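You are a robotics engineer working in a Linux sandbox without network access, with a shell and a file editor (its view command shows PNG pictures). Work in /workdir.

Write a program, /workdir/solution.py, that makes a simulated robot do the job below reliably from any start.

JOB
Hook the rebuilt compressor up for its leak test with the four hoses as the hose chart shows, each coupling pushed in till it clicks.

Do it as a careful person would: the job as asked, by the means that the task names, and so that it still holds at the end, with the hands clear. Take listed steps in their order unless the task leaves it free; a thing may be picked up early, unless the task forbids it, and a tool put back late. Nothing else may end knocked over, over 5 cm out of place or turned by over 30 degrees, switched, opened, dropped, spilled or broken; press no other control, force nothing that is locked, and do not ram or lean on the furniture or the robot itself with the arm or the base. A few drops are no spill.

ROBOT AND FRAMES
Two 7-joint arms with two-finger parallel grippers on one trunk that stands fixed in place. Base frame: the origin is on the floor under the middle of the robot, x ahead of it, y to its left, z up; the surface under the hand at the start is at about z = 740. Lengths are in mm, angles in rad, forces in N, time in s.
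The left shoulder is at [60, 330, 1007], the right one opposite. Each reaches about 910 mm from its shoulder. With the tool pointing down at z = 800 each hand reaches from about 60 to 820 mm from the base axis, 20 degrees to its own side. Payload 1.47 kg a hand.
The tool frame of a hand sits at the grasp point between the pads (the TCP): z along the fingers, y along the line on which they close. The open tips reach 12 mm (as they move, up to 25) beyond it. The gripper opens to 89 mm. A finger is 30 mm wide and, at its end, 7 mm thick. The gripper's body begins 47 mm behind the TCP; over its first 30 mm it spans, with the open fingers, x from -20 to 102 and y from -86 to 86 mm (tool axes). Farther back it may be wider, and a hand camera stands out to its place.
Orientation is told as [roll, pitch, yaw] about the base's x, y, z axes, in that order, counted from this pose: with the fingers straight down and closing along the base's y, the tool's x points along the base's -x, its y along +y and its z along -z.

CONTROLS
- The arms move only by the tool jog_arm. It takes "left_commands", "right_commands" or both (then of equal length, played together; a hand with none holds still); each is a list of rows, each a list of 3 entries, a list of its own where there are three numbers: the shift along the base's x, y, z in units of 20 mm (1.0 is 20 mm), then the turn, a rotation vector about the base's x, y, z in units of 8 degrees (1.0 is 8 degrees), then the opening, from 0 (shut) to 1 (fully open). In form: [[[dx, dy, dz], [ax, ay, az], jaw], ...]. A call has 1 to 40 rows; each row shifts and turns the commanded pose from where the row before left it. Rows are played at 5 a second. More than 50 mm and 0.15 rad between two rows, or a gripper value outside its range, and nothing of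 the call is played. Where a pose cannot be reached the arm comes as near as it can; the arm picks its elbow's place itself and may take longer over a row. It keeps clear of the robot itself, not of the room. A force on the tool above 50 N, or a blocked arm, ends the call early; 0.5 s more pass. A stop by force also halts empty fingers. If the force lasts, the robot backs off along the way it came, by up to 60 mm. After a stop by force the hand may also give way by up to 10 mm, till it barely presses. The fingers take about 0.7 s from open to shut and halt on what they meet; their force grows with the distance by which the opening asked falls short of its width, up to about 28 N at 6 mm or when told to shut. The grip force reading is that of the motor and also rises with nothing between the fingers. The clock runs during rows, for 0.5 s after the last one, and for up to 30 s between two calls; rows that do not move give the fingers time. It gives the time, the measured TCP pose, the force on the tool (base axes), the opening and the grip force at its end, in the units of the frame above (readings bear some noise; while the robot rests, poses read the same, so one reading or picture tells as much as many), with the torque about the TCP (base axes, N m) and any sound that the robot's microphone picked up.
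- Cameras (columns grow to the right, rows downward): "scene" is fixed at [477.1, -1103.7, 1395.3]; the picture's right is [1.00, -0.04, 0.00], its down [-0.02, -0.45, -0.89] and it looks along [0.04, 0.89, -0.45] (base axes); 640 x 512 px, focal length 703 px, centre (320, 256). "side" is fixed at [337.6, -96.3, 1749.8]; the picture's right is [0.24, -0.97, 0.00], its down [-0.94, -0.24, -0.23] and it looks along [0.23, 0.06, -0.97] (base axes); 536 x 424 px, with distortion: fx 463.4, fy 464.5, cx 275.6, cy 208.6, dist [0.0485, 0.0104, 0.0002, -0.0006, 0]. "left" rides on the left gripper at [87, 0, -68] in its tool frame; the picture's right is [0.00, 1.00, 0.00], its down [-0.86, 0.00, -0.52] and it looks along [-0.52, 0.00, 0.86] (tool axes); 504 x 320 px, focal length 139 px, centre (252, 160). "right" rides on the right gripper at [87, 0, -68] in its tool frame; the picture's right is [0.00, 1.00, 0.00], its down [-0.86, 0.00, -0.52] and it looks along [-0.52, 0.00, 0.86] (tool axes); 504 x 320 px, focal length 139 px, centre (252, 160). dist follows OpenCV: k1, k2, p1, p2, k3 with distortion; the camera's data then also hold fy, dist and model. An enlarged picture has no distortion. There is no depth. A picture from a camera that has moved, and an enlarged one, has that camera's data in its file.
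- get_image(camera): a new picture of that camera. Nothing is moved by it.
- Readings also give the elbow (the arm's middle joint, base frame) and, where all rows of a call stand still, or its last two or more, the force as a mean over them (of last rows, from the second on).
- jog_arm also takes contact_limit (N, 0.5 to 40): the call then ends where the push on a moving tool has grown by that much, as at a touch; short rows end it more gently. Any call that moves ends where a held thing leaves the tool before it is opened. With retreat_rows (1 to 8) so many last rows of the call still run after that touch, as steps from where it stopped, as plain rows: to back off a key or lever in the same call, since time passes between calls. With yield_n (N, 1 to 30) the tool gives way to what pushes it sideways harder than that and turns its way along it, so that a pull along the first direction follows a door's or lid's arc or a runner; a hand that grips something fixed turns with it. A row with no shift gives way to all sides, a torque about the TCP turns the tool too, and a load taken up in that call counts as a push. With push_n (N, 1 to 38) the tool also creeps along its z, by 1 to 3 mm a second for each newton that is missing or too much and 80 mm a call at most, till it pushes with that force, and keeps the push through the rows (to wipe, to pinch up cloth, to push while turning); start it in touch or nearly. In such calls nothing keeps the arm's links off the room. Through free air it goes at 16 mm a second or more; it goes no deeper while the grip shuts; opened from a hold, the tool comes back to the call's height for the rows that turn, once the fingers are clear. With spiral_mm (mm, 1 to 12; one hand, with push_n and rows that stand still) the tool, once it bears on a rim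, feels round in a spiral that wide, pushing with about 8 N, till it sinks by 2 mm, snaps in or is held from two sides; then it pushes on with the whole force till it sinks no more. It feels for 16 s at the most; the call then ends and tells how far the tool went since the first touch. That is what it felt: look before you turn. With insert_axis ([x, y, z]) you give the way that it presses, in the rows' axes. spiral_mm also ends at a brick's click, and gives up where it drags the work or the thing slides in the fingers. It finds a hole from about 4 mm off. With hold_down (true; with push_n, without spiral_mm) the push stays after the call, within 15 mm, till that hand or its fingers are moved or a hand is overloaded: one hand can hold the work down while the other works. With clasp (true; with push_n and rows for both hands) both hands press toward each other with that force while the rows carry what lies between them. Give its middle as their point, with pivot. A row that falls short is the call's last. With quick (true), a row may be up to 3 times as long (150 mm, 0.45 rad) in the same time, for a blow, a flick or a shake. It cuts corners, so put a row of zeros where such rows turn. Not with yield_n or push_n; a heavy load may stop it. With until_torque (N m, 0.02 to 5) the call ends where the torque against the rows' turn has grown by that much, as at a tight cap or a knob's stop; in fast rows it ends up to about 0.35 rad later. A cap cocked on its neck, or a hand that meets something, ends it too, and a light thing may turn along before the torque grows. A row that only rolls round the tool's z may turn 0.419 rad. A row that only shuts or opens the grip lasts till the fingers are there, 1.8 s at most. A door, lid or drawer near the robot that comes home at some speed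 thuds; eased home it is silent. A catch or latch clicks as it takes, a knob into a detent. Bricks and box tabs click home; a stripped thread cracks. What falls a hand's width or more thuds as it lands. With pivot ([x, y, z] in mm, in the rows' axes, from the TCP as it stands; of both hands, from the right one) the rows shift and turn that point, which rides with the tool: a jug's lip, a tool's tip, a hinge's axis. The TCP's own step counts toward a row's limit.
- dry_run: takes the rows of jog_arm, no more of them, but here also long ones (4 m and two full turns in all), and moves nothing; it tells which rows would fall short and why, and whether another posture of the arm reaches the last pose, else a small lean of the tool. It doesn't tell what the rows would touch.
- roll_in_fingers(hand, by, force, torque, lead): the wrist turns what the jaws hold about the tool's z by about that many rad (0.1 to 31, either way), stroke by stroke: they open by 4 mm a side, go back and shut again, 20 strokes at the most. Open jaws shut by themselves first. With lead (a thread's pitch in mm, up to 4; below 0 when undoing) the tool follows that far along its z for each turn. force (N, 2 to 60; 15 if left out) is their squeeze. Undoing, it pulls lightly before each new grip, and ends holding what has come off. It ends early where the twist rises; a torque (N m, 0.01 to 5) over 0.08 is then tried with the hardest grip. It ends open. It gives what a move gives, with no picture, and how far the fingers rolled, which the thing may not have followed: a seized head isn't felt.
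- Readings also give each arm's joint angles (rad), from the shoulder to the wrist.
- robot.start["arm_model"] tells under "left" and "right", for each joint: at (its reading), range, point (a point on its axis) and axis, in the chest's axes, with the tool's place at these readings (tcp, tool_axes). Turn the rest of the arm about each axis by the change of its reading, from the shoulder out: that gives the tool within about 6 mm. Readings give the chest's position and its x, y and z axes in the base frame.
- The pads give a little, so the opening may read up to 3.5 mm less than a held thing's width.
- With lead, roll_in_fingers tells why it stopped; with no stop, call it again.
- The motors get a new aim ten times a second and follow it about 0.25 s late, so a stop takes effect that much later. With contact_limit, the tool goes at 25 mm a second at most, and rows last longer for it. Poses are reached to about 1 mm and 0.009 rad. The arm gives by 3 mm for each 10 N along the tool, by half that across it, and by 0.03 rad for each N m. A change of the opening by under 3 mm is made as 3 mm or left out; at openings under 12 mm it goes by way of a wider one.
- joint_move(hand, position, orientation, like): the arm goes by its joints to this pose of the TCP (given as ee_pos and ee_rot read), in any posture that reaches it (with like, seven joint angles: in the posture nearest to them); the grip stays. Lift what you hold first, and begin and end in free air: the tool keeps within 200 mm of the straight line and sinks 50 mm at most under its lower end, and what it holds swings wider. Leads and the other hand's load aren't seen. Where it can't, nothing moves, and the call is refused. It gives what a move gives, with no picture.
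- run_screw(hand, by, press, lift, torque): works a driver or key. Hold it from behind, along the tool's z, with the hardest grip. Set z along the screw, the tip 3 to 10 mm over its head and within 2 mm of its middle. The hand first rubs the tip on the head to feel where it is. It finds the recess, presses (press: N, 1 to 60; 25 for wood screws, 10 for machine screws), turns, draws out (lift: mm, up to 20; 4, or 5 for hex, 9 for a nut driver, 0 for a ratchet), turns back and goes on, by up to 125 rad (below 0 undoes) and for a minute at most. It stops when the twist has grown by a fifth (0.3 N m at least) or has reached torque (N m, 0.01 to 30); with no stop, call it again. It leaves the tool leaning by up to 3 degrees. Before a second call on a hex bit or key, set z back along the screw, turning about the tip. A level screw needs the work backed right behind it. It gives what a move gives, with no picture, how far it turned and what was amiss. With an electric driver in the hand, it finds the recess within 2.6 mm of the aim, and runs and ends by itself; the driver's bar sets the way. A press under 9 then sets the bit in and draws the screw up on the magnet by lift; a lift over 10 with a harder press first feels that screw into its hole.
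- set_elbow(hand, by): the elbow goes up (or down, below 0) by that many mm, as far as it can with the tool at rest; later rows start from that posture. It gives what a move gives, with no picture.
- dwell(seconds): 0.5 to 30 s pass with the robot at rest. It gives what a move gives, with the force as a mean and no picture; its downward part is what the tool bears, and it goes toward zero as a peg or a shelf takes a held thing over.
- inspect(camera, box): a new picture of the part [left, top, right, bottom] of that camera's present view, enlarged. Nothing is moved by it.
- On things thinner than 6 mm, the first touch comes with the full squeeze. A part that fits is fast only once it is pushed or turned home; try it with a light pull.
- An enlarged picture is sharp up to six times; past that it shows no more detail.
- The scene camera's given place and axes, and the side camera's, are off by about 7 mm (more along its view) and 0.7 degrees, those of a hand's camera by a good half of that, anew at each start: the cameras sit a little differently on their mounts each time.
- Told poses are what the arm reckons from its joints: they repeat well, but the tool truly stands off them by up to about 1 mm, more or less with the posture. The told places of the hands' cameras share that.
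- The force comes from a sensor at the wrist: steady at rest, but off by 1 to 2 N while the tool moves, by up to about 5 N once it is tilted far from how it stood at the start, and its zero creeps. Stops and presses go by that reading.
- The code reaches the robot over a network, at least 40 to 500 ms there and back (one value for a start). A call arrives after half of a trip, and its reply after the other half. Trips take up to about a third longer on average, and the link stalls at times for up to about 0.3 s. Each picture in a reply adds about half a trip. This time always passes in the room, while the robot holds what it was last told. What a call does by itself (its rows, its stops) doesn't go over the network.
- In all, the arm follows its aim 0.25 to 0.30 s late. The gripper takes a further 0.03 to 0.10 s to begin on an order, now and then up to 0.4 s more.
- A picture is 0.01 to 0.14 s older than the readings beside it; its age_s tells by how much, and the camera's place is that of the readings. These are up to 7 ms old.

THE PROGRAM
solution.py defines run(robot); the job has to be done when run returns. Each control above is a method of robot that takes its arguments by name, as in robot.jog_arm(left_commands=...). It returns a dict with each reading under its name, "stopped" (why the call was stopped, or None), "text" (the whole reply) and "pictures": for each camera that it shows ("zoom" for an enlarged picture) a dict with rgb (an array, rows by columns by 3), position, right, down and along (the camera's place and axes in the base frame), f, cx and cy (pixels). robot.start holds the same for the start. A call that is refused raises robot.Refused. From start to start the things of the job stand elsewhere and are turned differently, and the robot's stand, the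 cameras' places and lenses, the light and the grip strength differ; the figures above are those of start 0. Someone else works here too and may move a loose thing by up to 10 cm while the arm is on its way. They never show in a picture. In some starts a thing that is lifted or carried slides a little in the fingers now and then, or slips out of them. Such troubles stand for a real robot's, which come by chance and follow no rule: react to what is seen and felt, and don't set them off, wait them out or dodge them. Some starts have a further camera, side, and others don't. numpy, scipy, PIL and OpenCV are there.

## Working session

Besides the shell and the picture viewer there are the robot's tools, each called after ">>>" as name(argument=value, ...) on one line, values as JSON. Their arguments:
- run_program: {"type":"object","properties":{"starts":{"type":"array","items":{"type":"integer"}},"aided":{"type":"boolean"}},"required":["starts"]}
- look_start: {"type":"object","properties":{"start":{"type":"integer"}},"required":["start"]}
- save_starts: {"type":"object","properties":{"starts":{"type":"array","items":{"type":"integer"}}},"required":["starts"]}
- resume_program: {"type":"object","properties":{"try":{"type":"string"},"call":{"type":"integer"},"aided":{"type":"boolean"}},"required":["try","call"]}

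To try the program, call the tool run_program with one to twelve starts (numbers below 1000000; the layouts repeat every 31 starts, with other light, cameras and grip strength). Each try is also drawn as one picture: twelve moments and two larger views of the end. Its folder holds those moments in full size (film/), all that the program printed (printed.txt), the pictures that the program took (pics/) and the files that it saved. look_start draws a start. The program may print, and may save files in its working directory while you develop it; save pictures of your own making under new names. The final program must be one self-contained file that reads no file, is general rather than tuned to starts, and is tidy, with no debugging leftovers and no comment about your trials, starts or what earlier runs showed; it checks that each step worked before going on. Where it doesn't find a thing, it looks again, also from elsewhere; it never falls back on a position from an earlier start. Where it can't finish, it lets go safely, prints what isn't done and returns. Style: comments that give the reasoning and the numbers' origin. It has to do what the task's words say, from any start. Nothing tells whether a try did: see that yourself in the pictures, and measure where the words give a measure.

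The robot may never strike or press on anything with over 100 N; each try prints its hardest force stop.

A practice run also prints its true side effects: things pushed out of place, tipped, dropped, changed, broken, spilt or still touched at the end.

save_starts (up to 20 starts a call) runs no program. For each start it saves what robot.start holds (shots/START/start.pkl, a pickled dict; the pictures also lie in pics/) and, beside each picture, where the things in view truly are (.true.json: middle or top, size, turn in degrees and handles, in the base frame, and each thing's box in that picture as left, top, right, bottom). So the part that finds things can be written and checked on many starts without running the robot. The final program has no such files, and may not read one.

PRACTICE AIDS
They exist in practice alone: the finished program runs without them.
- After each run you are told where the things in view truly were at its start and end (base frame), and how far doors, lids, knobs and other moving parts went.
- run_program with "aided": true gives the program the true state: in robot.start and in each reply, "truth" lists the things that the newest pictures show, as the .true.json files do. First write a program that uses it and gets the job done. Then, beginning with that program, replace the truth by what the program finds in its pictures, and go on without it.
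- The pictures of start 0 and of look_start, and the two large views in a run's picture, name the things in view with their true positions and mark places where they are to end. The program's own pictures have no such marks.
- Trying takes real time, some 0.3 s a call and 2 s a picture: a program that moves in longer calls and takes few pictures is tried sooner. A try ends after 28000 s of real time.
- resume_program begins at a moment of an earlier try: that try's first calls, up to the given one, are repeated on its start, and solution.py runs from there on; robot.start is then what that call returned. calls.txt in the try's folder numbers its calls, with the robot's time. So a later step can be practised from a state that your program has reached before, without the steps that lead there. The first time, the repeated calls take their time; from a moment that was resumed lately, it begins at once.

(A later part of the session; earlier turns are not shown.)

```bash
cd /workdir && head -c 29000 src/60_job.py
```

```text
# ---------------------------------------------------------------- the job

SEATED = 12.0          # a body's middle over its socket's mouth, once it has snapped in
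CATCH = 5.0            # it stands so much higher while it bears on the catch
MOST_PUSH = 41.0       # push fits take up to 35 N; the robot stops at 50
GIVE = 0.65            # mm that the level hand yields to 1 N from below
MOST_STEPS = 24        # eight ends, with room for rakes, slips and things that were moved

# Looks for couplings as (target, camera's offset from it, tool's pitch, zoom),
# from the panel's foot and for the left hand; the right hand mirrors them.
# Looks overlap, so that two of them show each place.
OVER_BENCH = (((-135, 150, 0), (-150, 0, 340), 33, 2.0), ((-135, 360, 0), (-60, 0, 360), 25, 2.0))
FROM_FRONT = (((-20, 80, 70), (-230, 0, 190), 55, 2.0), ((-20, 280, 120), (-230, 0, 160), 60, 2.0))
FROM_ASIDE = (((-20, 40, 70), (-230, 120, 190), 55, 2.0), ((-20, 280, 120), (-230, -100, 160), 60, 2.0))
FROM_HIGH = (((30, 80, 40), (-110, 0, 440), 28, 2.6), ((30, 260, 40), (-110, 0, 440), 28, 2.6),
             ((-90, 480, 0), (-90, 0, 400), 25, 2.0), ((-250, 200, 0), (-20, 0, 380), 20, 2.0))

Plan = namedtuple("Plan", "cost coupling means socket")     # means: a Grip or a Rake


class Job:
    """What is known of the bench, and the steps that get the hoses plugged in."""

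    def __init__(self, robot):
        self.hands = [Hand(robot, "left"), Hand(robot, "right")]
        self.middle = np.array([700.0, 0.0, BENCH])    # the panel's foot; where to look first
        self.sockets, self.chart = {}, {}
        self.plugged = set()
        self.tried = []                                # poses of all grips and rakes so far

    # ------------------------------------------------------------ looking

    def tour(self, stations):
        """Pictures from both hands; stations(side) lists (target, camera's offset, axes, zoom)."""
        views = []
        for hand in self.hands:
            for target, offset, axes, zoom in stations(hand.side):
                pose = camera_at(target + offset, axes)
                # Hoses that are plugged in arch up into the lower looks.
                hand.wary |= bool(self.plugged) and pose.position[2] < self.middle[2] + 210
                views.append(hand.look_from(pose, target, zoom))
            hand.move(hand.home)
        return views

    def find_sockets(self):
        """Look at the units from many sides, and from further aside if a socket is missing."""
        def stations(side):
            outer = self.middle + ([0, 270 + aside, 90] if side > 0 else [0, -280 + aside, 150])
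            panel = self.middle + [0, 20 + aside, 52]
            return [(outer, [-30, 40 * side, 270], pitched(25), 2.2),
                    (outer, [-170, 0, 230], pitched(45), 2.2),
                    (outer, [-60, -90 * side, 250], pitched(25), 2.2),
                    (panel, [-30, 0, 270], pitched(25), 2.2),
                    (panel, [-60, -60 * side, 250], pitched(10, -70 * side), 2.2),
                    (panel, [-180, 30 * side, 230], pitched(50), 2.2)]

        views = []
        for aside in (0, 90, -90):
            views += self.tour(stations)
            self.sockets = locate_sockets(views, [hand.camera for hand in self.hands])
            print({k: v.round(1).tolist() for k, v in self.sockets.items()})  # dev
            print("mounts", [(h.camera.mount[:3], np.degrees(h.camera.mount[3:])) for h in self.hands])  # dev
            if len(self.sockets) == len(SOCKETS):
                self.middle = (self.sockets["VAC"] + self.sockets["LOW"]) / 2
                self.middle[2] = np.mean([mouth[2] - SOCKETS[name] for name, mouth in self.sockets.items()])
                return True
        return False

    def find_chart(self):
        """Read the chart, which stands behind the panel; from elsewhere if a dot is hidden."""
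        dots = self.middle + [175, 0, 105]
        for offset, hand in itertools.product(([-350, 30, 170], [-300, 110, 250], [-400, -60, 220]), self.hands):
            pose = camera_at(dots + np.multiply(offset, [1, hand.side, 1]), pitched(52))
            self.chart = read_chart(hand.look_from(pose, dots, 2.2), dots)
            hand.move(hand.home)
            print(self.chart)  # dev
            if self.chart:
                return True
        return False

    def survey(self, looks):
        return self.tour(lambda side: [(self.middle + np.multiply(target, [1, side, 1]), offset, pitched(pitch), zoom)
                                       for target, offset, pitch, zoom in looks])

    def is_loose(self, coupling):
        """False for a coupling that has been plugged in, and for brass taken for yellow."""
        return not any(np.linalg.norm((coupling.centre - mouth)[:2]) < 14
                       and coupling.centre[2] < mouth[2] + 2 * SEATED * (name in self.plugged)
                       for name, mouth in self.sockets.items())

    def check_plugs(self):
        """Strike off the sockets whose couplings have come out again.

        Where hoses hide a coupling from every look, its click has to do.
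        """
        unsure = {name: colour for colour, names in self.chart.items() for name in names}
        for looks in (FROM_FRONT, FROM_ASIDE):
            views = self.survey(looks) if unsure else []
            for name, colour in list(unsure.items()):
                seated = self.is_seated(views, colour, name)
                if seated is not None:
                    del unsure[name]
                if seated is False:
                    self.plugged.remove(name)

    def is_seated(self, views, colour, socket):
        """Whether a coupling of this colour is home in the socket; None if the views do not tell."""
        mouth = self.sockets[socket]
        guess = Coupling(colour, mouth + SEATED * UP, -UP)
        views = [view for view in views if view.shows(view.project(guess.centre)[0], 25)]
        if any(hole_near(view, mouth) is not None for view in views):
            print("empty", socket)  # dev
            return False
        if views:
            coupling, doubts = fit_coupling(views, guess, np.diag([3.0, 3, 0.05, 3, 3, 3]))
            rise = coupling.centre[2] - guess.centre[2]
            print("seated?", socket, coupling.centre - guess.centre, doubts)  # dev
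            # Seated ones read -4 to +1 mm; one that has not snapped stands 5 mm higher.
            if doubts.min() < 1.5 * MOST_DOUBT and rise > -4:
                return bool(rise < 2.5)
        return None

    # ------------------------------------------------------------ planning

    def obstacles(self, hoses=False):
        """Boxes round the units and the seated couplings, or round the hoses that rise from those."""
        boxes = [(self.sockets[name] - [9, 9, 0], self.sockets[name] + [9, 9, 200 if hoses else 40])
                 for name in self.plugged]
        return boxes if hoses else boxes + [
            (np.append(self.sockets[name][:2] + [x[0], y[0]], 0.0),
             np.append(self.sockets[name][:2] + [x[1], y[1]], self.middle[2] + height))
            for name, x, y, height in UNITS]

    def grips(self, coupling, others, views):
        """(cost, grip) for the ways to take a coupling.

        A plain grip costs about 7.  One that may graze a unit costs some 30
        more, one with a finger over another hose some 100 more.
        """
        bench, hard, soft = self.middle[2], self.obstacles(), self.obstacles(hoses=True)
        down = frame(coupling.axis, -UP)[:, 0]
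        for roll, lean, gap in itertools.product(range(-160, 181, 20), (15, 25, 35), (WORKING_GAP, 22.0)):
            approach = turn(coupling.axis * np.radians(roll)) @ down
            grip, depth = make_grip(coupling, approach, np.radians(lean), gap, bench)
            if depth < -3.0 or lowest_of_wrist(grip.pose) < bench + 5:
                continue
            points = hand_points(grip.pose, gap)
            room = min(clearance(points - back * grip.pose.axes[:, 2], hard) for back in (0, 45))
            if room > -5:          # the boxes are a little larger than what they hold
                yield (3 * np.linalg.norm(turn_between(grip.pose.axes, pitched(90 - lean)))
                       + 0.6 * (lean - 15) + 1.5 * (2 - depth) + 0.3 * (WORKING_GAP - gap)
                       + 10 * ramp(room, 25, 3) + 30 * ramp(room, 3, -5)
                       + 10 * ramp(clearance(points, soft), 5, -5)
                       + 2000 * crowding(grip, coupling, others, views, bench)), grip

    def rakes(self, coupling, views):
        """(cost, rake) for the ways to draw a coupling away from the units, by itself or by its hose."""
        bench, hard = self.middle[2], self.obstacles()
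        if clearance(coupling.centre[None], hard) > 90:      # further than the hand is wide
            return
        level = frame(UP, coupling.axis)[:, 0]
        for way, along, behind, tilt, facing in itertools.product(
                (1, -1), (0, 45, 90, 140, 200), (16, 24, 36), (0, 20, 35), (1, -1)):
            pull = way * np.cross(UP, level)
            spot = coupling.centre - along * coupling.axis
            if pull[0] > 0.3 or not shows_hose(views, coupling.colour,
                                               spot + np.outer(np.arange(6 - behind, 40), pull)):
                continue
            # The fingers slant away from the pull, which keeps the hand off the units.
            axes = frame(-UP - np.tan(np.radians(tilt)) * pull, facing * level)
            tip = spot - behind * pull
            tip[2] = max(bench + 1.5 + FINGER_THICK * np.sin(np.radians(tilt)), spot[2] - 8 - 0.1 * along)
            rake = Rake(Pose(tip - FINGER_TIP * axes[:, 2], axes), 110 * pull)
            points = hand_points(rake.pose, 0.0)
            room = min(clearance(points + by, hard) for by in (0, 40 * UP, rake.pull / 2, rake.pull))
            if room > 2:
                yield 40 + 0.05 * along + 0.3 * (36 - behind) + 0.1 * tilt + 10 * ramp(room, 12, 2), rake

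    def repeat_cost(self, pose):
        """A way that has been tried here has failed, or the coupling would be gone."""
        return sum(15 + 40 * (np.linalg.norm(turn_between(pose.axes, old.axes)) < 0.2)
                   for old in self.tried if np.linalg.norm(pose.position - old.position) < 25)

    def plans(self, views):
        """What could be done next, the cheapest first."""
        free = {colour: [name for name in names if name not in self.plugged]
                for colour, names in self.chart.items()}
        loose = [coupling for colour in COLOURS if free[colour]
                 for coupling in find_couplings(views, colour) if self.is_loose(coupling)]
        print("loose", [(c.colour, c.centre.round().tolist(), c.axis.round(1).tolist()) for c in loose])  # dev
        plans = []
        for colour, names in free.items():
            ends = [coupling for coupling in loose if coupling.colour == colour][:len(names)]
            for coupling in ends:
                # The hose runs off to one side: its left end goes to the left socket.
                left = (coupling.centre[1] > np.mean([end.centre[1] for end in ends])
                        if len(ends) == 2 else coupling.axis[1] > 0)
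                socket, cost = names[0 if left else -1], 0.0
                if len(names) == 2:
                    # Finish a hose before the next.  Begin at its lower socket,
                    # which leaves the free end resting on the bench.
                    cost += 50 + 0.4 * max(0.0, SOCKETS[socket] - min(SOCKETS[name] for name in names) - 20)
                    cost += 5 * (not left)
                    # A hose that is pulled from under another, or over it, drags it to
                    # the units: so take the topmost first, and those nearest to the units.
                    cost += 30 * sum(lies_under(views, colour, other) for other in COLOURS
                                     if other != colour and len(free[other]) == 2)
                    cost += 0.12 * (self.middle[0] - np.mean([end.centre[0] - 150 * end.axis[0] for end in ends]))
                others = [other for other in loose if other is not coupling]
                for ways in (self.grips(coupling, others, views), self.rakes(coupling, views)):
                    options = [Plan(cost + extra + self.repeat_cost(means.pose), coupling, means, socket)
                               for extra, means in ways]
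                    plans += sorted(options, key=lambda plan: plan.cost)[:8]
                    print("  ", colour, socket, round(cost), sorted(round(o.cost) for o in options)[:3])  # dev
        return sorted(plans, key=lambda plan: plan.cost)

    def over(self, pose):
        """Above the pose and before the hoses' arches, where the hand can move fast."""
        return Pose(np.array([min(pose.position[0], self.middle[0] - 180), pose.position[1], 1050.0]), pose.axes)

    def way_to(self, hand, grip):
        """Down to a view of the coupling from aside, then to one from straight before the fingers."""
        far, sideways = backed_off(grip.pose, 110), 90 * grip.pose.axes[:, 1]

        def merit(by):             # room first; then toward the robot, up and outward
            room = clearance(hand_points(shifted(far, by), grip.gap), self.obstacles())
            return min(room, 15), by @ [-1.0, 0.3 * hand.side, 1.0]

        aside = shifted(far, max((sideways, -sideways), key=merit))
        return self.over(aside), aside, backed_off(grip.pose, 45)

    def way_from(self, grasp, held, socket):
        """Up, then upright before the socket, then over it."""
        mouth = self.sockets[socket]
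        return shifted(grasp, 60 * UP), upright(held, mouth + [-90, 0, 55]), hovering(held, mouth)

    def way_of_rake(self, rake):
        above = shifted(rake.pose, 40 * UP)
        before = shifted(above, rake.pull / 2)
        return self.over(before), before, above, rake.pose, shifted(rake.pose, rake.pull)

    def choose(self, plans):
        """The cheapest plan that a hand can follow all the way, with that hand; the nearer if both can."""
        for plan in plans:
            pose, mouth = plan.means.pose, self.sockets[plan.socket]
            for hand in sorted(self.hands, key=lambda hand: -hand.side * (pose.position[1] + mouth[1])):
                if isinstance(plan.means, Rake):
                    way = self.way_of_rake(plan.means)
                else:
                    held = in_tool(plan.coupling, pose)
                    way = (*self.way_to(hand, plan.means), pose, *self.way_from(pose, held, plan.socket),
                           upright(held, mouth - 25 * UP))
                if hand.reaches(*way):
                    return plan, hand
            print("out of reach", plan.socket, round(plan.cost))  # dev
        return None, None

    # ------------------------------------------------------------ handling

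    def rake(self, hand, rake):
        over, before, above, down, _ = self.way_of_rake(rake)
        hand.gap = 0.0
        if hand.move(over) and hand.move(before, above, contact_limit=TOUCH):
            hand.move(down, pace=5, contact_limit=5)
            print("rake", hand.name, rake, hand.pose.position - down.position)  # dev
            hand.shift(rake.pull + UP, pace=10, contact_limit=10)

    def pick(self, hand, coupling, grip):
        """Look at the coupling from near and take it; returns it in tool axes, or None."""
        over, aside, near = self.way_to(hand, grip)
        hand.gap = grip.gap
        hand.move(over)
        views = [hand.look_from(pose, coupling.centre, 4.0, contact_limit=TOUCH) for pose in (aside, near)]
        seen, doubts = fit_coupling(views, coupling)
        print("pick", hand.name, grip.approach, "%.2f" % grip.lean, grip.gap, seen.centre - coupling.centre, seen.axis, doubts, true_off(seen))  # dev
        if doubts.max() > 1.5 * MOST_DOUBT or np.linalg.norm(seen.centre - coupling.centre) > 10:
            return None            # it has been moved since the survey, or is hidden
        # Where it lies flat on the bench, that tells its distance better than the pictures do.
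        rise = self.middle[2] + BODY[2] - seen.centre[2]
        if abs(rise) < 3.5 and abs(seen.axis[2]) < 0.15 and grip.approach[2] < -0.7:
            ray = seen.centre - views[-1].pose()[0]
            seen = seen._replace(centre=seen.centre + ray * rise / ray[2])
            print("flat %.1f" % rise, true_off(seen))  # dev
        grip, depth = make_grip(seen, grip.approach, grip.lean, grip.gap, self.middle[2])
        hand.move(backed_off(grip.pose, 25), grip.pose, pace=5, contact_limit=10)
        # Fingers that stay 4 mm short of the axis would squeeze the body out.
        if np.linalg.norm(hand.pose.position - grip.pose.position) < 4 + max(depth, 0):
            hand.set_gap(0.0)
        print("width", hand.width, hand.force, hand.pose.position - grip.pose.position, "depth %.1f" % depth)  # dev
        if not hand.holds(BODY):
            return None
        held = in_tool(seen, hand.pose)
        # The fingers centre what they hold.
        return held._replace(centre=held.centre * [1, 0, 1], axis=unit(held.axis * [1, 0, 1]))

    def measure(self, hand, held, socket):
        """The coupling in the fingers and the socket's mouth, as one picture shows them.

        What the arm's and the camera's places are off by cancels between the two.
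        """
        mouth = self.sockets[socket]
        for _ in range(3):
            hand.settle()
            view = hand.look(in_base(held, hand.pose).centre - 16 * UP, 4.0)
            held, before = fit_held(view, held, hand.pose), held
            hole = hole_near(view, mouth)
            print("held", before.centre, "%.2f" % lean_of(before), "seen", held.centre, "%.2f" % lean_of(held), "hole", hole if hole is None else hole - mouth, true_held(hand, held))  # dev
            if abs(lean_of(held) - lean_of(before)) < 0.08:
                break
            # The hose has tipped it, and may tip it further as it is stood up again.
            hand.move(hovering(held, mouth), pace=8, contact_limit=TOUCH)
        return held, mouth if hole is None else hole

    def push(self, hand, held, mouth):
        """Push the coupling down in short steps, and ease off again.

        Returns "snapped", "stuck" (in the hole) or "astray", and the coupling's
        height over the mouth when it first bore on something.
        """
        hand.settle()
        axes, zero = hand.pose.axes, hand.force
        load, bent, bearing, result = np.zeros(3), np.zeros(3), np.inf, None
        trace = []  # dev
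        while not result:
            # Going with the side force, and turning against the wrist's sag, keeps the nipple from binding.
            spin = turn_between(hand.pose.axes, axes)
            hand.play([hand.row(0.05 * load * [1, 1, 0] - UP, spin / 3)] * 3)
            load, bent = hand.force - zero, bent + spin
            height = in_base(held, hand.pose).centre[2] - mouth[2]
            if load[2] > 2.5 and np.isinf(bearing):
                bearing = height
            if "snap" in hand.text:
                result = "snapped"
            elif hand.stopped or load[2] > MOST_PUSH or height < 3:
                result = "stuck" if np.isfinite(bearing) else "astray"
            # By 13 N a nipple in the hole has sunk past the seal, to 15 to 19 mm; on the rim it has not.
            elif load[2] > 13 and bearing - height < 2 and not 13 < height < 20:
                result = "astray"
            trace.append("%.1f/%.0f" % (height, load[2]))  # dev
        print("push", " ".join(trace), load, result == "snapped", result, "bent", np.degrees(bent), "wrist %.0f" % hand.wrist_bottom(), hand.joints, hand.elbow)  # dev
        # Stop short of a pull: 5 N may be enough to draw the coupling out again.
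        for _ in range(4):
            if load[2] > 5:
                share = 0.85 * (1 - 2 / load[2])
                hand.play([hand.row(share * load * [0.2, 0.2, GIVE] / 5, -share * bent / 5)] * 5)
                load, bent = hand.force - zero, (1 - share) * bent
        print("eased", in_base(held, hand.pose).centre - mouth, load, np.degrees(turn_between(hand.pose.axes, axes)))  # dev
        return result, bearing

    def push_by_shoulder(self, hand, held, mouth):
        """Take a stuck coupling by its ferrule and push again; True if it snapped.

        The pads slide on the body at about 36 N, which the stiffest catch may
        ask for.  On the ferrule they come to bear on the body's shoulder.
        """
        stuck = Coupling(held.colour, mouth + (SEATED + CATCH) * UP, -UP)
        corner = hand.pose.position + hand.pose.axes @ FINGER_CORNER
        hand.set_gap(21.0)
        if not hand.shift((stuck.centre[2] - BODY[0] + 2.5 - corner[2]) * UP, pace=5, contact_limit=10):
            return False
        hand.set_gap(0.0)
        print("shoulder width", hand.width, hand.force)  # dev
        return hand.holds(FERRULE) and self.push(hand, in_tool(stuck, hand.pose), mouth)[0] == "snapped"

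    def insert(self, hand, held, socket):
        """Push a coupling that hovers over its socket home; True if it snapped."""
        # From here to the click the wrist comes down by 42 mm.
        hand.lift_wrist(self.middle[2] + 42 + 25)
        if hand.wrist_bottom() < self.middle[2] + 42 + 3:
            print("wrist too low", hand.wrist_bottom())  # dev
            return False
        # The hole takes a nipple that is up to 2 mm off, so aims 2.5 mm apart leave no gap.
        for x, y in ((0, 0), (0, 0), (2.5, 0), (-2.5, 0), (0, 2.5), (0, -2.5)):
            if not hand.holds(BODY):
                break
            held, mouth = self.measure(hand, held, socket)
            hand.move(upright(held, mouth + [x, y, 3.5]), pace=8, contact_limit=TOUCH)
            result, bearing = self.push(hand, held, mouth)
            if result != "astray":
                return result == "snapped" or self.push_by_shoulder(hand, held, mouth)
            # The touch on the rim tells what the picture cannot: the distance from the camera.
            if abs(bearing - NIPPLE[1]) < 8:
                ray = held.centre - CAMERA_PLACE
                held = held._replace(centre=held.centre + ray * (NIPPLE[1] - bearing) / (hand.pose.axes[2] @ ray))
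            hand.move(shifted(hand.pose, 20 * UP), hovering(held, mouth), pace=8)
        return False

    def plug(self, hand, held, socket):
        """Carry the coupling to its socket and push it home; True if it snapped.

        One that will not go in, or has slid off its body, is put back where it was taken.
        """
        grasp = hand.pose
        lifted, before, hover = self.way_from(grasp, held, socket)
        if hand.move(lifted, before, hover, pace=20, contact_limit=TOUCH):
            if self.insert(hand, held, socket):
                return True
            hand.move(before, pace=20, contact_limit=TOUCH)
        if hand.holds():
            hand.move(lifted, shifted(grasp, 3 * UP), pace=20, contact_limit=10)
        return False

    def leave(self, hand):
        """Let go and go home: back along the fingers, then up before the hoses' arches."""
        if hand.holds():
            hand.set_gap(32.0)
        start = hand.pose
        for distance in (110, 190, 270):       # a hose that lies over the hand slips off further back
            back = backed_off(start, distance)
            hand.move(back, self.over(back), pace=20, contact_limit=TOUCH)
            if not hand.stopped:
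                break
        hand.gap = WORKING_GAP
        if hand.move(hand.home) or not hand.stopped:
            hand.unwind()

    def step(self):
        """Look, and plug one end in or rake one clear; False if nothing can be done."""
        views = []
        for looks in (OVER_BENCH, FROM_FRONT, FROM_HIGH):
            views += self.survey(looks)
            plan, hand = self.choose(self.plans(views))
            if plan:
                break
        else:
            return False
        print("PLAN", hand.name, plan.coupling.colour, plan.socket, type(plan.means).__name__, round(plan.cost))  # dev
        self.tried.append(plan.means.pose)
        if isinstance(plan.means, Rake):
            self.rake(hand, plan.means)
        else:
            held = self.pick(hand, plan.coupling, plan.means)
            if held and self.plug(hand, held, plan.socket):
                self.plugged.add(plan.socket)
        self.leave(hand)
        return True

    def plug_all(self):
        for _ in range(MOST_STEPS):
            print("=====")  # dev
            if not self.step():
                break
            if len(self.plugged) == len(SOCKETS):
                self.check_plugs()
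                if len(self.plugged) == len(SOCKETS):
                    break


def run(robot):
    job = Job(robot)
    for hand in job.hands:
        hand.unwind()
        hand.sight_fingertips()
    if not job.find_sockets():
        print("Nothing done: sockets not found:", ", ".join(name for name in SOCKETS if name not in job.sockets))
    elif not job.find_chart():
        print("Nothing done: the hose chart could not be read.")
    else:
        job.plug_all()
        missing = [f"{colour} hose at {name}" for colour, names in job.chart.items()
                   for name in names if name not in job.plugged]
        print("Not done: " + ", ".join(missing) if missing else "All eight couplings have clicked in.")
```

```bash
cd /workdir && cat src/20_view.py src/30_sockets.py src/35_chart.py
```

```text
# ---------------------------------------------------------------- pictures

class Camera:
    """What has been learnt about a hand camera."""

    def __init__(self):
        self.mount = np.zeros(6)   # shift and turn from the told pose, own axes
        self.cast = None           # chroma of the grey bench
        self.fingertips = []       # (view, place, pixel) of each finger's end


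class View:
    """One picture of a hand camera, with its place and its colour masks."""

    def __init__(self, picture, camera):
        self.camera = camera
        self.f = picture["f"]
        self.centre = np.array([picture["cx"], picture["cy"]])
        self.told_position = np.array(picture["position"], float)
        self.told_axes = np.column_stack([picture[k] for k in ("right", "down", "along")])
        self.size = np.array(picture["rgb"].shape[1::-1])
        # Log ratios of the channels do not depend on the light's strength; the
        # 6 added keeps the grain of black parts from reading as colour.
        smooth = cv2.GaussianBlur(picture["rgb"].astype(np.float32), (0, 0), 0.7)
        self.light, logs = smooth.max(axis=-1), np.log(smooth + 6)
        chroma = np.stack([logs[..., 0] - logs[..., 1], logs[..., 2] - logs[..., 1]], -1)
        if camera.cast is None:
            grey = np.abs(chroma).max(-1) < 0.25
            camera.cast = np.median(chroma[grey], axis=0)
        self.red_green, self.blue_green = np.moveaxis(chroma - camera.cast, -1, 0)
        self.masks, self.depths = {}, {}

    def pose(self, mount=None):
        mount = self.camera.mount if mount is None else mount
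        return (self.told_position + self.told_axes @ mount[:3],
                self.told_axes @ turn(mount[3:]))

    def project(self, points, mount=None):
        """Pixels of points, and how many mm a pixel spans at each."""
        position, axes = self.pose(mount)
        local = (np.asarray(points) - position) @ axes
        span = np.maximum(local[..., 2], 1.0) / self.f
        return self.centre + local[..., :2] / span[..., None], span

    def at_height(self, pixel, z):
        """Where the ray of a pixel meets the height z."""
        position, axes = self.pose()
        ray = axes @ np.append((pixel - self.centre) / self.f, 1.0)
        return position + np.multiply.outer((z - position[2]) / ray[2], ray)

    def shows(self, pixels, margin=0.0):
        margin = np.asarray(margin)[..., None]
        return np.all((pixels >= margin) & (pixels <= self.size - 1 - margin), axis=-1)

    def mask(self, colour):
        """How much each pixel looks like this colour, from 0 to 1.

        Brass lies at (0.2, -0.7).  Kept out are the pump's teal (-0.9, 0), the
        compressor's blue plate (-1.6, 0.6) and the next bench's green (-0.35, -0.2).
        """
        if colour not in self.masks:
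            u, w = self.red_green, self.blue_green
            self.masks[colour] = {
                "yellow": lambda: ramp(w, -0.55, -0.92) * ramp(np.abs(u - 0.25), 0.5, 0.35),
                "green": lambda: ramp(u, -0.25, -0.75) * ramp(w - 0.25 * u, 0.05, -0.05),
                "blue": lambda: ramp(w, 0.22, 0.62) * ramp(u + 1.9 * w, -0.2, 0.05) * ramp(u, 0.1, -0.1),
                "red": lambda: ramp(u, 0.4, 1.0) * ramp(w, -0.75, -0.5),
                "brass": lambda: ramp(w, -0.15, -0.55) * ramp(np.abs(u - 0.15), 0.4, 0.25),
            }[colour]().astype(np.float32)
        return self.masks[colour]

    def strength(self, colour):
        """Each pixel's share of this colour: 1 on a hose, less under a sheen, 0 on grey."""
        u, w = COLOURS[colour]
        return (u * self.red_green + w * self.blue_green) / (u * u + w * w)

    def depth_in(self, colour):
        """How many pixels each pixel lies inside a patch of this colour."""
        if colour not in self.depths:
            patch = cv2.medianBlur(np.uint8(self.mask(colour) > 0.4), 3)
            self.depths[colour] = cv2.distanceTransform(patch, cv2.DIST_L2, 0)
        return self.depths[colour]

    def hoses(self, but=None):
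        """How much each pixel looks like any hose, but for that of one colour."""
        if ("hoses", but) not in self.masks:
            self.masks["hoses", but] = np.max([self.mask(c) for c in COLOURS if c != but], axis=0)
        return self.masks["hoses", but]


def sample(image, pixels):
    """The image's values at (column, row) places, 0 outside of it."""
    return ndimage.map_coordinates(image, [pixels[..., 1], pixels[..., 0]], order=1)


def top_of_largest(mask):
    """The middle of the top edge of a mask's largest patch, as (column, row)."""
    patches, _ = ndimage.label(mask)
    rows, columns = np.nonzero(patches == np.argmax(np.bincount(patches[mask], minlength=1)))
    return columns[np.abs(rows - rows.min() - 7.5) < 4].mean(), rows.min()     # under its round corners


# ---------------------------------------------------------------- sockets

def find_holes(view):
    """Round colourless spots that brass encloses, as (pixel, long radius)."""
    brass = view.mask("brass")
    solid = brass > 0.5
    spots, _ = ndimage.label(ndimage.binary_fill_holes(solid) & ~solid)
    holes = []
    for label, box in enumerate(ndimage.find_objects(spots), 1):
        box = tuple(slice(max(s.start - 3, 0), s.stop + 3) for s in box)
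        spot = spots[box] == label
        if spot.sum() < 12:
            continue
        weight = ndimage.binary_dilation(spot) * (1 - brass[box])
        rows, columns = np.mgrid[:spot.shape[0], :spot.shape[1]]
        places = np.stack([columns.ravel() + box[1].start, rows.ravel() + box[0].start])
        radii = 2 * np.sqrt(np.linalg.eigvalsh(np.cov(places[:, spot.ravel()], bias=True)))
        # An ellipse fills its own second moments; glints and gaps do not.
        if spot.sum() > 0.92 * np.pi * radii.prod() and radii[0] > 0.45 * radii[1]:
            holes.append((np.average(places, axis=1, weights=weight.ravel()), radii[1]))
    return holes


def hole_near(view, mouth):
    """Where the view shows the open hole of the socket with this mouth, or None."""
    holes = [view.at_height(pixel, mouth[2]) for pixel, radius in find_holes(view)
             if 0.65 < radius * view.project(mouth)[1] / HOLE_RADIUS < 1.45]
    return next((hole for hole in holes if np.linalg.norm(hole - mouth) < 4), None)


def meeting_point(sightings):
    """The point nearest to the rays of these (view, pixel) pairs."""
    lhs, rhs = np.zeros((3, 3)), np.zeros(3)
    for view, pixel in sightings:
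        origin = view.pose()[0]
        ray = unit(view.at_height(pixel, BENCH) - origin)
        square = np.eye(3) - np.outer(ray, ray)
        lhs += square
        rhs += square @ origin
    return np.linalg.lstsq(lhs, rhs, rcond=None)[0]


def group_holes(views, tolerance):
    """Sort the holes of several views into sockets: [(point, sightings)]."""
    holes = [(view, pixel, radius) for view in views for pixel, radius in find_holes(view)]

    def agrees(hole, point):
        view, pixel, radius = hole
        seen, span = view.project(point)
        return (np.linalg.norm(seen - pixel) * span < tolerance
                and 0.65 < radius * span / HOLE_RADIUS < 1.45)

    guesses = []
    for a, b in itertools.combinations(holes, 2):
        if np.linalg.norm(a[0].told_position - b[0].told_position) < 60:
            continue               # too short a base line for a depth
        point = meeting_point([a[:2], b[:2]])
        off = min(abs(point[2] - BENCH - height) for height in SOCKETS.values())
        if off < 2 * tolerance and agrees(a, point) and agrees(b, point):
            guesses.append((off, {i for i, hole in enumerate(holes) if agrees(hole, point)}))
    groups = []
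    while guesses:
        _, members = max(guesses, key=lambda guess: (len(guess[1]), -guess[0]))
        sightings = [holes[i][:2] for i in sorted(members)]
        groups.append((meeting_point(sightings), sightings))
        guesses = [guess for guess in guesses if not guess[1] & members]
    return groups


def adjust(groups, cameras):
    """Fit the sockets' places and the cameras' mounts to all sightings at once."""
    spread = np.array([4.0] * 3 + [0.007] * 3)   # mount errors that the task gives
    count = 3 * len(groups)

    def misfit(x):
        mounts = dict(zip(cameras, x[count:].reshape(-1, 6) * spread))
        errors = [0.4 * x[count:]]               # weighs them against 0.4 px of noise
        for point, (_, sightings) in zip(x[:count].reshape(-1, 3), groups):
            errors += [view.project(point, mounts[view.camera])[0] - pixel
                       for view, pixel in sightings]
        errors += [0.4 * (view.project(place, mounts[camera])[0] - pixel)      # good to 1 px
                   for camera in cameras for view, place, pixel in camera.fingertips]
        return np.concatenate(errors)

    start = np.concatenate([point for point, _ in groups] + [c.mount / spread for c in cameras])
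    x = least_squares(misfit, start, loss="soft_l1").x
    for camera, mount in zip(cameras, x[count:].reshape(-1, 6)):
        camera.mount = mount * spread
    return x[:count].reshape(-1, 3)


def locate_sockets(views, cameras):
    """The sockets' mouths by name; a unit counts only with all its sockets seen."""
    points = []
    for tolerance in (9.0, 4.0, 2.0):            # shrinks as the mounts get known
        groups = group_holes(views, tolerance)
        if not groups:
            return {}
        points = adjust(groups, cameras)
    found = {}
    for height in set(SOCKETS.values()):
        names = [name for name in SOCKETS if SOCKETS[name] == height]
        level = sorted((p for p in points if abs(p[2] - BENCH - height) < 6), key=lambda p: -p[1])
        if len(level) == len(names):
            found.update(zip(names, level))
    return found


# ---------------------------------------------------------------- the chart

def read_chart(view, place):
    """The two sockets that each colour joins, or {} if the picture does not tell.

    The chart, at about this place, draws a hose as an arch between two dots.
    The eight dots stand in a level row, in the order of the sockets.
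    """
    span = view.project(place)[1]
    dots = []
    for colour in COLOURS:
        # Pixels lie up to 6 mm deep in a dot, and 3 mm in an arch.
        cores, count = ndimage.label(ndimage.binary_dilation(view.depth_in(colour) * span > 4, iterations=3))
        dots += [(column, row, colour)
                 for row, column in ndimage.center_of_mass(cores > 0, cores, range(1, count + 1))]
    for _, level, _ in dots:
        colours = [colour for _, row, colour in sorted(dots) if abs(row - level) * span < 20]
        if sorted(colours) == sorted([*COLOURS, *COLOURS]):
            return {colour: [name for name, seen in zip(SOCKETS, colours) if seen == colour]
                    for colour in COLOURS}
    return {}
```

```bash
cd /workdir && cat src/40_couplings.py devtail.py build.sh odd.py calls.py pics.py
```

```text
# ---------------------------------------------------------------- couplings

Coupling = namedtuple("Coupling", "colour centre axis")

MOST_DOUBT = 0.4                   # couplings score under 0.3, look-alikes mostly over 0.5
RING = np.array([[np.cos(t), np.sin(t)] for t in np.arange(16) * np.pi / 8])


def cover(view, pixels, coupling, part, blur):
    """How much of each pixel a part's silhouette covers, with edges so soft (mm)."""
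    low, high, radius = part
    rim = coupling.centre + radius * RING @ across(coupling.axis)
    corners, span = view.project(np.concatenate([rim + low * coupling.axis, rim + high * coupling.axis]))
    edges = ConvexHull(corners).equations
    outside = (pixels @ edges[:, :2].T + edges[:, 2]).max(axis=1) * span.mean()
    return ramp(outside, blur, -blur)


def draw(view, pixels, coupling, blur):
    """What shows of the body, the ferrule and the hose, painted from far to near."""
    parts = [NIPPLE, BODY, FERRULE, HOSE_STUB]
    if np.dot(coupling.axis, coupling.centre - view.pose()[0]) > 0:
        parts.reverse()
    shown, free = {}, 1.0
    for part in parts:
        covered = cover(view, pixels, coupling, part, blur)
        shown[part], free = covered * free, free * (1 - covered)
    return shown[BODY], shown[FERRULE], shown[HOSE_STUB]


class Patch:
    """The pixels of one view that tell about a coupling, and their colours."""

    def __init__(self, view, coupling):
        self.view = view
        middle, self.span = view.project(coupling.centre - 8 * coupling.axis)
        step = max(1.0, 0.6 / self.span)
        offsets = np.arange(-32, 32, step * self.span) / self.span
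        pixels = middle + np.stack(np.meshgrid(offsets, offsets), -1).reshape(-1, 2)
        pixels = pixels[view.shows(pixels)]
        pixels = pixels[cover(view, pixels, coupling, (-33.0, 18.0, 13.0), 0.1) > 0]
        self.pixels = pixels
        self.colour = sample(view.mask(coupling.colour), pixels)
        self.brass = sample(view.mask("brass"), pixels)
        self.weight = ((1 - sample(view.hoses(but=coupling.colour), pixels))
                       * (1 - cover(view, pixels, coupling, HOSE_BEYOND, 1.0)))

    def misfit(self, coupling, blur):
        body, _, hose = draw(self.view, self.pixels, coupling, max(blur, self.span))
        return (body + hose - self.colour) * self.weight

    def doubt(self, coupling):
        """The share of the coupling's area that the picture contradicts."""
        body, ferrule, _ = draw(self.view, self.pixels, coupling, self.span)
        wrong = np.sum(self.misfit(coupling, 0.0) ** 2)
        # The ferrule glints, so to be half brass is all that is asked of it.
        wrong += 2 * max(0.0, np.sum(ferrule * self.weight * (0.5 - self.brass)))
        return wrong / max(np.sum(body * self.weight), 1.0)


def moved(coupling, change):
    """The coupling shifted by change[:3] and its axis bent by change[3:] / 25 mm."""
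    return coupling._replace(centre=coupling.centre + change[:3],
                             axis=unit(coupling.axis + change[3:] / 25))


def fit_coupling(views, guess, stiffness=0.05 * np.eye(6)):
    """Move the model till its silhouettes lie on those in the views (Gauss-Newton).

    The stiffness holds it to the guess.  Returns it, with the doubt in each view.
    """
    change = np.zeros(6)
    for blur in (2.5, 0.6):
        patches = [Patch(view, moved(guess, change)) for view in views]

        def misfit(trial):
            return np.concatenate([patch.misfit(moved(guess, trial), blur) for patch in patches]
                                  + [stiffness @ trial])

        for _ in range(5):
            now = misfit(change)
            slopes = np.column_stack([(misfit(change + 0.2 * e) - now) / 0.2 for e in np.eye(6)])
            # The damping keeps a step from running off where the views tell little.
            step = -np.linalg.solve(slopes.T @ slopes + 0.5 * np.eye(6), slopes.T @ now)
            change += step
            if np.abs(step).max() < 0.15:
                break
    coupling = moved(guess, change)
    return coupling, np.array([Patch(view, coupling).doubt(coupling) for view in views])


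def directions(count):
    """Unit vectors spread evenly over the sphere (a Fibonacci spiral)."""
    z = np.linspace(-1, 1, count)
    angle = np.arange(count) * np.pi * (3 - np.sqrt(5))
    return np.column_stack([np.sqrt(1 - z * z) * np.cos(angle), np.sqrt(1 - z * z) * np.sin(angle), z])


def guess_coupling(views, colour, ray):
    """The likeliest coupling on a line of points, and the views that show it."""
    likeness = []
    for view in views:
        pixels, span = view.project(ray)
        radius = sample(view.depth_in(colour), pixels) * span
        likeness.append(ramp(radius, 3.5, 7.0) * ramp(radius, 13.0, 10.0) * view.shows(pixels, 8 / span))
    best = np.argmax(ndimage.gaussian_filter1d(np.sum(likeness, axis=0), 1.5))
    views = [view for view, like in zip(views, likeness) if like[best] > 0.3]
    if len(views) < 2:
        return None, []
    axes = directions(500)

    def seen(name, along):
        return sum(sample(view.mask(name), view.project(ray[best] + along * axes)[0]) for view in views)

    score = (seen(colour, -29) + seen(colour, -35) + seen("brass", -18) - 0.5 * seen(colour, -18)
             + 0.5 * (seen(colour, 7) + seen(colour, -7)) - seen(colour, 20))
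    if score.max() < 1.8 * len(views):
        return None, []
    return Coupling(colour, ray[best], axes[np.argmax(score)]), views


def has_hose(view, coupling):
    """False if no hose is where the coupling's must be, which rules out caps and knobs."""
    ring = coupling.centre - 48 * coupling.axis + 6 * RING @ across(coupling.axis)
    pixels = view.project(ring)[0]
    return not view.shows(pixels).all() or sample(view.hoses(), pixels).max() > 0.5


def find_couplings(views, colour):
    """The couplings of this colour that at least two views show, the surest first."""
    found, tried = [], []
    for view in views:
        depth = view.depth_in(colour)
        peaks = np.argwhere((depth == ndimage.maximum_filter(depth, 9)) & (depth > 2))[:, ::-1]
        for pixel in peaks:
            ray = view.at_height(pixel, BENCH + np.arange(2.0, 260.0, 3.0))
            # Even at its farthest, on the bench, a body is thicker than a hose.
            if depth[pixel[1], pixel[0]] * view.project(ray[0])[1] < 5.8:
                continue
            guess, showing = guess_coupling(views, colour, ray)
            if guess is None or any(np.linalg.norm(guess.centre - old) < 10 for old in tried):
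                continue
            tried.append(guess.centre)
            coupling, doubts = fit_coupling(showing, guess)
            doubt = np.sort(doubts)[1]
            if doubt < MOST_DOUBT and all(has_hose(view, coupling) for view in showing):
                found.append((doubt, coupling))
    couplings = []
    for _, coupling in sorted(found, key=lambda pair: pair[0]):
        if all(np.linalg.norm(coupling.centre - other.centre) > 14 for other in couplings):
            couplings.append(coupling)
    return couplings


def fit_held(view, held, pose):
    """A held coupling (in tool axes) as it has slid and tipped between the flat pads.

    Down its front, the colour falls where the hose meets the ferrule, comes back
    on the body's shoulder, and falls again at the body's flank and at its end.
    Nothing tells the distance from the camera, so that is kept as it was.
    """
    along, out, sign = np.array([(FERRULE[0], HOSE_STUB[2], 1), (BODY[0], FERRULE[2], -1),
                                 (BODY[0], BODY[2], 1), (BODY[1], BODY[2], 1)]).T
    blur = np.array([0.5, 1.2]) / view.project(pose.position)[1]
    # Scaled so that a fall from the full colour to grey reads 1.
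    fall = -2.5 * blur[0] * ndimage.gaussian_filter(view.strength(held.colour), blur, order=(1, 0))
    slide, lean = (grid.ravel() for grid in np.meshgrid(np.arange(-9, 9, 0.2), np.arange(-0.2, 0.72, 0.01)))
    centres = held.centre + np.outer(slide, np.cross([0, 1, 0], unit(held.centre - CAMERA_PLACE)))
    axes = np.column_stack([-np.cos(lean), 0 * lean, np.sin(lean)])
    edges = (centres[:, None] + along[:, None] * axes[:, None]
             + out[:, None] * np.cross(axes, [0, 1, 0])[:, None])
    score = (sample(fall, view.project(pose.position + edges @ pose.axes.T)[0]) @ sign
             - (slide / 12) ** 2 - ((lean - lean_of(held)) / 0.6) ** 2)
    best = np.argmax(score)
    print("score %.2f slide %.1f tip %.2f" % (score[best], slide[best], lean[best] - lean_of(held)))  # dev
    # All four edges sum to about 2; far less means that a hose hides them.
    return held._replace(centre=centres[best], axis=axes[best]) if score[best] > 0.7 else held


def lean_of(held):
    """How far the tool leans from square to a held coupling, toward its hose."""
    return np.arctan2(held.axis[2], -held.axis[0])


# ======== development only ========
import pickle, traceback, time
np.set_printoptions(suppress=True, precision=2, linewidth=200)
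LOG = []
CAP = 2300
class Spy:
    def __init__(s, r): s._r = r; s.start = r.start; s.Refused = r.Refused; s.n = 0
    def __getattr__(s, name):
        def call(**k):
            t0 = time.time()
            try: r = getattr(s._r, name)(**k)
            except s.Refused as e:
                print('   REFUSED', name, e); raise
            s.n += 1
            keep = {a: b for a, b in r.items() if a != 'truth'}
            if r.get('truth'): keep['truth'] = [x for x in r['truth'] if 'coupling' in x['name']]
            if r.get('clock', 0) > CAP: raise RuntimeError('dev clock cap')
            keep['real'] = time.time() - t0
            LOG.append((s.n, name, k, keep))
            t = r.get('text', '')
            odd = [l[:110] for l in t.split('\n') if any(w in l for w in ('leant', 'heard', 'stopped in', 'fell short', 'falls short', 'left the', 'slid'))]
            if odd and name != 'dry_run' and odd != ['heard: snap']: print('   !!', name, odd)
            return r
        return call
_run = run
_print = print
SPY = None
TRACE = []
def print(*a, **k):
    line = ' '.join(['[%d]' % (SPY.n if SPY else 0)] + [str(x) for x in a])
    TRACE.append(line)
    if any(w in line for w in ('Not done', 'Nothing done', 'All eight')): _print(line, 'steps', sum('PLAN' in l for l in TRACE), 'odd', sum('!!' in l for l in TRACE))
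def run(robot):
    global SPY
    SPY = Spy(robot)
    try: _run(SPY)
    except Exception: traceback.print_exc()
    finally:
        pickle.dump(LOG, open('log.pkl', 'wb')); open('trace.txt', 'w').write('\n'.join(TRACE) + '\n')

def true_near(c):
    T = [x for x in LOG[-1][3].get('truth', []) if x['name'].startswith(c.colour)]
    return min(T, key=lambda x: np.linalg.norm(x['centre'] - c.centre), default=None)
def true_off(c):
    t = true_near(c)
    return '' if t is None else 'ERR %s tilt %d/%d' % (c.centre - 0.75 * c.axis - t['centre'], np.degrees(np.arccos(-c.axis[2])), t['tilt'])
def true_held(hand, held):
    return true_off(in_base(held, hand.pose))
#!/bin/bash
# build.sh [dev [extra.py]]  -> solution.py
cd /workdir
if [ "$1" = dev ]; then cat src/[0-9]*.py devtail.py $2 > solution.py; else cat src/[0-9]*.py | grep -v '  # dev$' > solution.py; fi
python3 -m py_compile solution.py && wc -l solution.py
import sys,re
for run in sys.argv[1:]:
    T=open(f'runs/{run}/trace.txt').read().split('\n')
    steps=[]
    for l in T:
        if 'PLAN' in l: steps.append([])
        if steps and re.search(r'PLAN| pick | width |!!| push | rake ',l): steps[-1].append(l)
    for st in steps:
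        ok=sum(' push ' in l for l in st)==1 and any('True' in l for l in st) and not any('!!' in l for l in st)
        if ok: continue
        print(run[4:],end=' ')
        for l in st:
            l=re.sub(r' +',' ',l).replace('jog_arm ','').replace('the commanded pose is now the measured one','').replace('the force on the tool ','')
            if ' push ' in l: l=re.sub(r'(True|False).*',r'\1',l)
            if ' rake ' in l: l=l[:60]
            l=re.sub(r' \((left|right) hand\)','',l)
            print('   '+l[:170])
import sys,pickle,numpy as np
np.set_printoptions(suppress=True,precision=0,linewidth=200)
L=pickle.load(open('runs/%s/log.pkl'%sys.argv[1],'rb'))
for n,name,k,r in L[int(sys.argv[2])-1:int(sys.argv[3])]:
    if name in('dry_run',): continue
    hs=[h for h in('left','right') if h+'_commands' in k or k.get('hand')==h or k.get('camera')==h]
    s='%d %s t=%.0f'%(n,name,r.get('clock',0))
    for h in hs:
        if h+'_ee_pos' not in r: continue
        if h+'_commands' in k:
            c=k[h+'_commands']; s+=' rows %d by %s gap %.0f'%(len(c),20*np.sum([x[0] for x in c],0),c[-1][2]*89)
        s+=' %s %s rot %s F %s w %.0f'%(h[0],np.array(r[h+'_ee_pos']),np.degrees(r[h+'_ee_rot']),np.array(r[h+'_ft_force']),r[h+'_grip_width'])
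    if name in ('dwell','inspect') and len(sys.argv)<5: continue
    print(s,k.get('contact_limit',''),(r.get('stopped') or '')[:70])
import sys,pickle
from tile import tile
L=pickle.load(open('runs/%s/log.pkl'%sys.argv[1],'rb'))
cols=int(sys.argv[2]); want=[]
for a in sys.argv[3:]:
    if '-' in a: lo,hi=map(int,a.split('-')); want+=range(lo,hi+1)
    else: want.append(int(a))
P=[(n,p['rgb'][...,::-1].copy(),k.get('camera')) for n,name,k,r in L if n in want for p in r.get('pictures',{}).values()]
tile([p[1] for p in P],cols,labels=['%d %s'%(p[0],p[2]) for p in P])
```

```bash
cd /workdir && cat t_sw.py kin.py; ls; ls runs | tail -30
```

```text
import pickle,numpy as np,sys,re,glob
from base import *
np.set_printoptions(suppress=True,precision=2,linewidth=220)
class BArm:
    def __init__(s,start,h):
        m=start['arm_model'][h]; C=np.array(start['chest axes']).T; o=np.array(start['chest position'])
        s.q0=np.array(m['at']); s.lim=np.array(m['range'])
        s.pts=np.array(m['point'])@C.T+o; s.ax=np.array(m['axis'])@C.T; s.ax/=np.linalg.norm(s.ax,axis=1)[:,None]
        s.tcp=C@m['tcp']+o; s.R=C@np.array(m['tool_axes']).T
    def fk(s,q):
        n=len(q); R=np.tile(np.eye(3),(n,1,1)); t=np.zeros((n,3)); P=[];A=[]
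        for p,a,d in zip(s.pts,s.ax,(q-s.q0).T):
            P.append(R@p+t); A.append(R@a)
            R=R@Rot.from_rotvec(np.outer(d,a)).as_matrix(); t=P[-1]-R@p
        return R@s.tcp+t,R@s.R,np.stack(P,1),np.stack(A,1)
    def step(s,q,p,Rt,it=2):
        for i in range(it):
            x,Q,P,A=s.fk(q); e=np.concatenate([(p-x)/300,Rot.from_matrix(Rt@Q.transpose(0,2,1)).as_rotvec()],1)
            J=np.concatenate([np.cross(A,x[:,None]-P)/300,A],2)
            dq=(J@np.linalg.solve(J.transpose(0,2,1)@J+1e-3*np.eye(6),e[...,None]))[...,0]
            q=q+dq
        return q,P,np.linalg.svd(J,compute_uv=False)[:,-1],np.abs(e).max(1)
def pose(r,h): return np.array(r[h+'_ee_pos']),Rot.from_euler('xyz',r[h+'_ee_rot']).as_matrix()@R0
def plans():
  out=[]
  for d in sorted(glob.glob('runs/01[67]_start*/log.pkl')):
    run=d.split('/')[1]
    L=pickle.load(open(d,'rb')); T=open('runs/%s/trace.txt'%run).read().split('\n')
    for i,l in enumerate(T):
        if 'PLAN' not in l or 'Grip' not in l: continue
        w=l.split(); h=w[2]; n0=int(w[0][1:-1])
        last=[x[3] for x in L[:n0] if h+'_joint angles' in x[3]][-1]
        p,R=pose(last,h); path=[(p,R)]; ok=False
        if abs(abs(p[1])-420)>5: continue
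        for n,name,k,r in L[n0:n0+12]:
            if name in('set_elbow','joint_move') or r.get('stopped'): break
            if name!='jog_arm' or h+'_commands' not in k: continue
            rows=k[h+'_commands']; prev=None
            for row in rows:
                if prev is not None and row[:2]!=prev: path.append((p,R))
                p=p+np.array(row[0])*20; R=rv(np.array(row[1])*np.radians(8))@R; prev=row[:2]
            path.append((p,R))
            if rows[0][2]==0 and len(rows)>8: ok=True; break
        if ok:
            p=p-[5,0,42]; path.append((p,R)); ih=len(path)-1
            p=p-110*R[:,2]; path.append((p,R)); path.append((np.array([min(p[0],495),p[1],1050]),R)); path.append(path[0])
            out.append(dict(run=run[2:].replace('start',''),h=h,sock=w[4],path=path,ih=ih,q0=np.array(last[h+'_joint angles']),qt=np.array(r[h+'_joint angles'])))
  return out
def simulate(A,path,q,ih,side):
    M=dict(lim=9,sv=9,inw=999,q4=0,err=0,low=9999)
    for i,((p0,Ra),(p1,Rb)) in enumerate(zip(path,path[1:]),1):
        w=logm(Rb@Ra.T); n=int(max(np.linalg.norm(p1-p0)/20,np.linalg.norm(w)/0.07))+1
        for t in np.arange(1,n+1)/n:
            q,P,sv,e=A.step(q,p0+t*(p1-p0),rv(t*w)@Ra)
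            M['lim']=np.minimum(M['lim'],np.minimum(q-A.lim[:,0],A.lim[:,1]-q).min(1)); M['sv']=np.minimum(M['sv'],sv)
            M['inw']=np.minimum(M['inw'],side*P[:,3,1]); M['q4']=np.maximum(M['q4'],q[:,3]); M['err']=np.maximum(M['err'],e); M['low']=np.minimum(M['low'],P[:,3,2])
        if i==ih: M['W']=P[:,5,2]-path[i][0][2]+815; M['q']=q; M['E']=P[:,3]
    return M
def swivels(A,p,R,q,steps):
    q=A.step(np.array([q],float),p,R,20)[0]; out={0:q[0]}
    for sg in(1,-1):
        qq=q.copy(); last=None
        for i in range(1,400):
            x,Q,P,Ax=A.fk(qq); J=np.concatenate([np.cross(Ax,x[:,None]-P)/300,Ax],2)[0].T; n=np.linalg.svd(J)[2][-1]
            n*=np.sign(n@last) if last is not None else sg*np.sign(n[0]); last=n
            qq=A.step(qq+0.05*n,p,R,3)[0]
            if (qq<A.lim[:,0]).any() or (qq>A.lim[:,1]).any(): break
            if i%steps==0: out[sg*i]=qq[0]
    return np.array([out[k] for k in sorted(out)])
if __name__=='__main__':
    st=pickle.load(open('shots/0/start.pkl','rb')); A={h:BArm(st,h) for h in('left','right')}
    PL=plans(); pickle.dump(PL,open('plans.pkl','wb')); print(len(PL))
    for h in A:
        pl=[p for p in PL if p['h']==h][0]; Q=swivels(A[h],*pl['path'][0],pl['q0'],8); P=A[h].fk(Q)[2]
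        print(h); print(np.c_[Q,P[:,3].round(),P[:,5].round()])
from base import *
class Arm:
    def __init__(s,start,h):
        m=start['arm_model'][h]; C=np.array(start['chest axes']).T; o=np.array(start['chest position'])
        s.q0=np.array(m['at']); s.lim=np.array(m['range'])
        s.pts=np.array(m['point'])@C.T+o; s.ax=np.array(m['axis'])@C.T; s.ax/=np.linalg.norm(s.ax,axis=1)[:,None]
        s.tcp=C@m['tcp']+o; s.R=C@np.array(m['tool_axes']).T
    def fk(s,q):
        R=np.eye(3); t=np.zeros(3); P=[];A=[]
        for p,a,d in zip(s.pts,s.ax,q-s.q0):
            P.append(R@p+t); A.append(R@a)
            K=np.array([[0,-a[2],a[1]],[a[2],0,-a[0]],[-a[1],a[0],0]]); Q=np.eye(3)+np.sin(d)*K+(1-np.cos(d))*K@K
            t=t+R@(p-Q@p); R=R@Q
        return R@s.tcp+t,R@s.R,np.array(P),np.array(A)
    def ik(s,p,R,q,n=60):
        q=np.array(q,float)
        for i in range(n):
            x,Q,P,A=s.fk(q); e=np.r_[(p-x)/300,logm(R@Q.T)]
            if np.abs(e).max()<1e-4: return q
            J=np.vstack([np.cross(A,x-P).T/300,A.T])
            dq=J.T@np.linalg.solve(J@J.T+1e-3*np.eye(6),e); dq*=min(1,0.4/np.abs(dq).max())
            q=np.clip(q+dq,s.lim[:,0],s.lim[:,1])
        return None
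if __name__=='__main__':
    np.set_printoptions(suppress=True,precision=2,linewidth=170)
    st=pickle.load(open('shots/0/start.pkl','rb'))
    A=Arm(st,'left')
    x,R,P,_=A.fk(np.array([2.51,-1.004,-2.241,2.323,0.148,-1.311,-0.752])); print(x,'\n',R,'\n',P)
    rng=np.random.default_rng(0)
    for S,yaw,th in (([675,-25,792],0,20),([675,-25,792],-25,20),([675,170,811],0,20),([675,170,811],-20,20)):
        t=np.radians(th); R=rv([0,0,np.radians(yaw)])@frame([np.cos(t),0,-np.sin(t)],UP); p=np.array(S)+[0,0,14]-R@[0,0,21]
        sols=[A.ik(p,R,rng.uniform(A.lim[:,0],A.lim[:,1])) for i in range(150)]
        sols=[q for q in sols if q is not None]
        out=[]
        for q in sols:
            P=A.fk(q)[2]
            if P[3,2]>950: out.append(np.r_[q,P[3],P[4]])
        out=np.array(out); out=out[np.lexsort((out[:,8],out[:,5]>0))]
        print(S,yaw,th,len(sols)); print(out[::max(1,len(out)//9)])
__pycache__
base.py
build.sh
cal011.pkl
calls.py
col0.py
dbg.py
devtail.py
joints.py
kin.py
lib.py
mont.py
obs0.pkl
odd.py
pics
pics.py
plans.pkl
post.py
runs
shots
show.sh
sock0.py
sock1.py
solution.py
src
src_v1
src_v2
src_v3
start0
sw.pkl
t_aim.py
t_box.py
t_cal.py
t_chart.py
t_chart2.py
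t_col.py
t_coup.py
t_dbg.py
t_grip.py
t_held.py
t_held2.py
t_held3.py
t_held4.py
t_hole.py
t_home.py
t_home2.py
t_home3.py
t_home4.py
t_ik.py
t_ik2.py
t_lean.py
t_meas.py
t_null.py
t_plan.py
t_room.py
t_self.py
t_show.py
t_sock.py
t_sw.py
t_sw2.py
t_sw3.py
t_sw4.py
t_tip.py
t_wrist.py
t_zoom.py
tile.py
tr.py
view
wrist.pkl
x_shoulder.py
014_start1
014_start29
014_start7
015_start29
015_start6
015_start7
016_start10
016_start11
016_start12
016_start13
016_start14
016_start2
016_start3
016_start4
016_start5
016_start7
016_start8
016_start9
017_start0
017_start1
017_start15
017_start16
017_start17
017_start18
017_start19
017_start20
017_start27
017_start29
017_start3
017_start6
```

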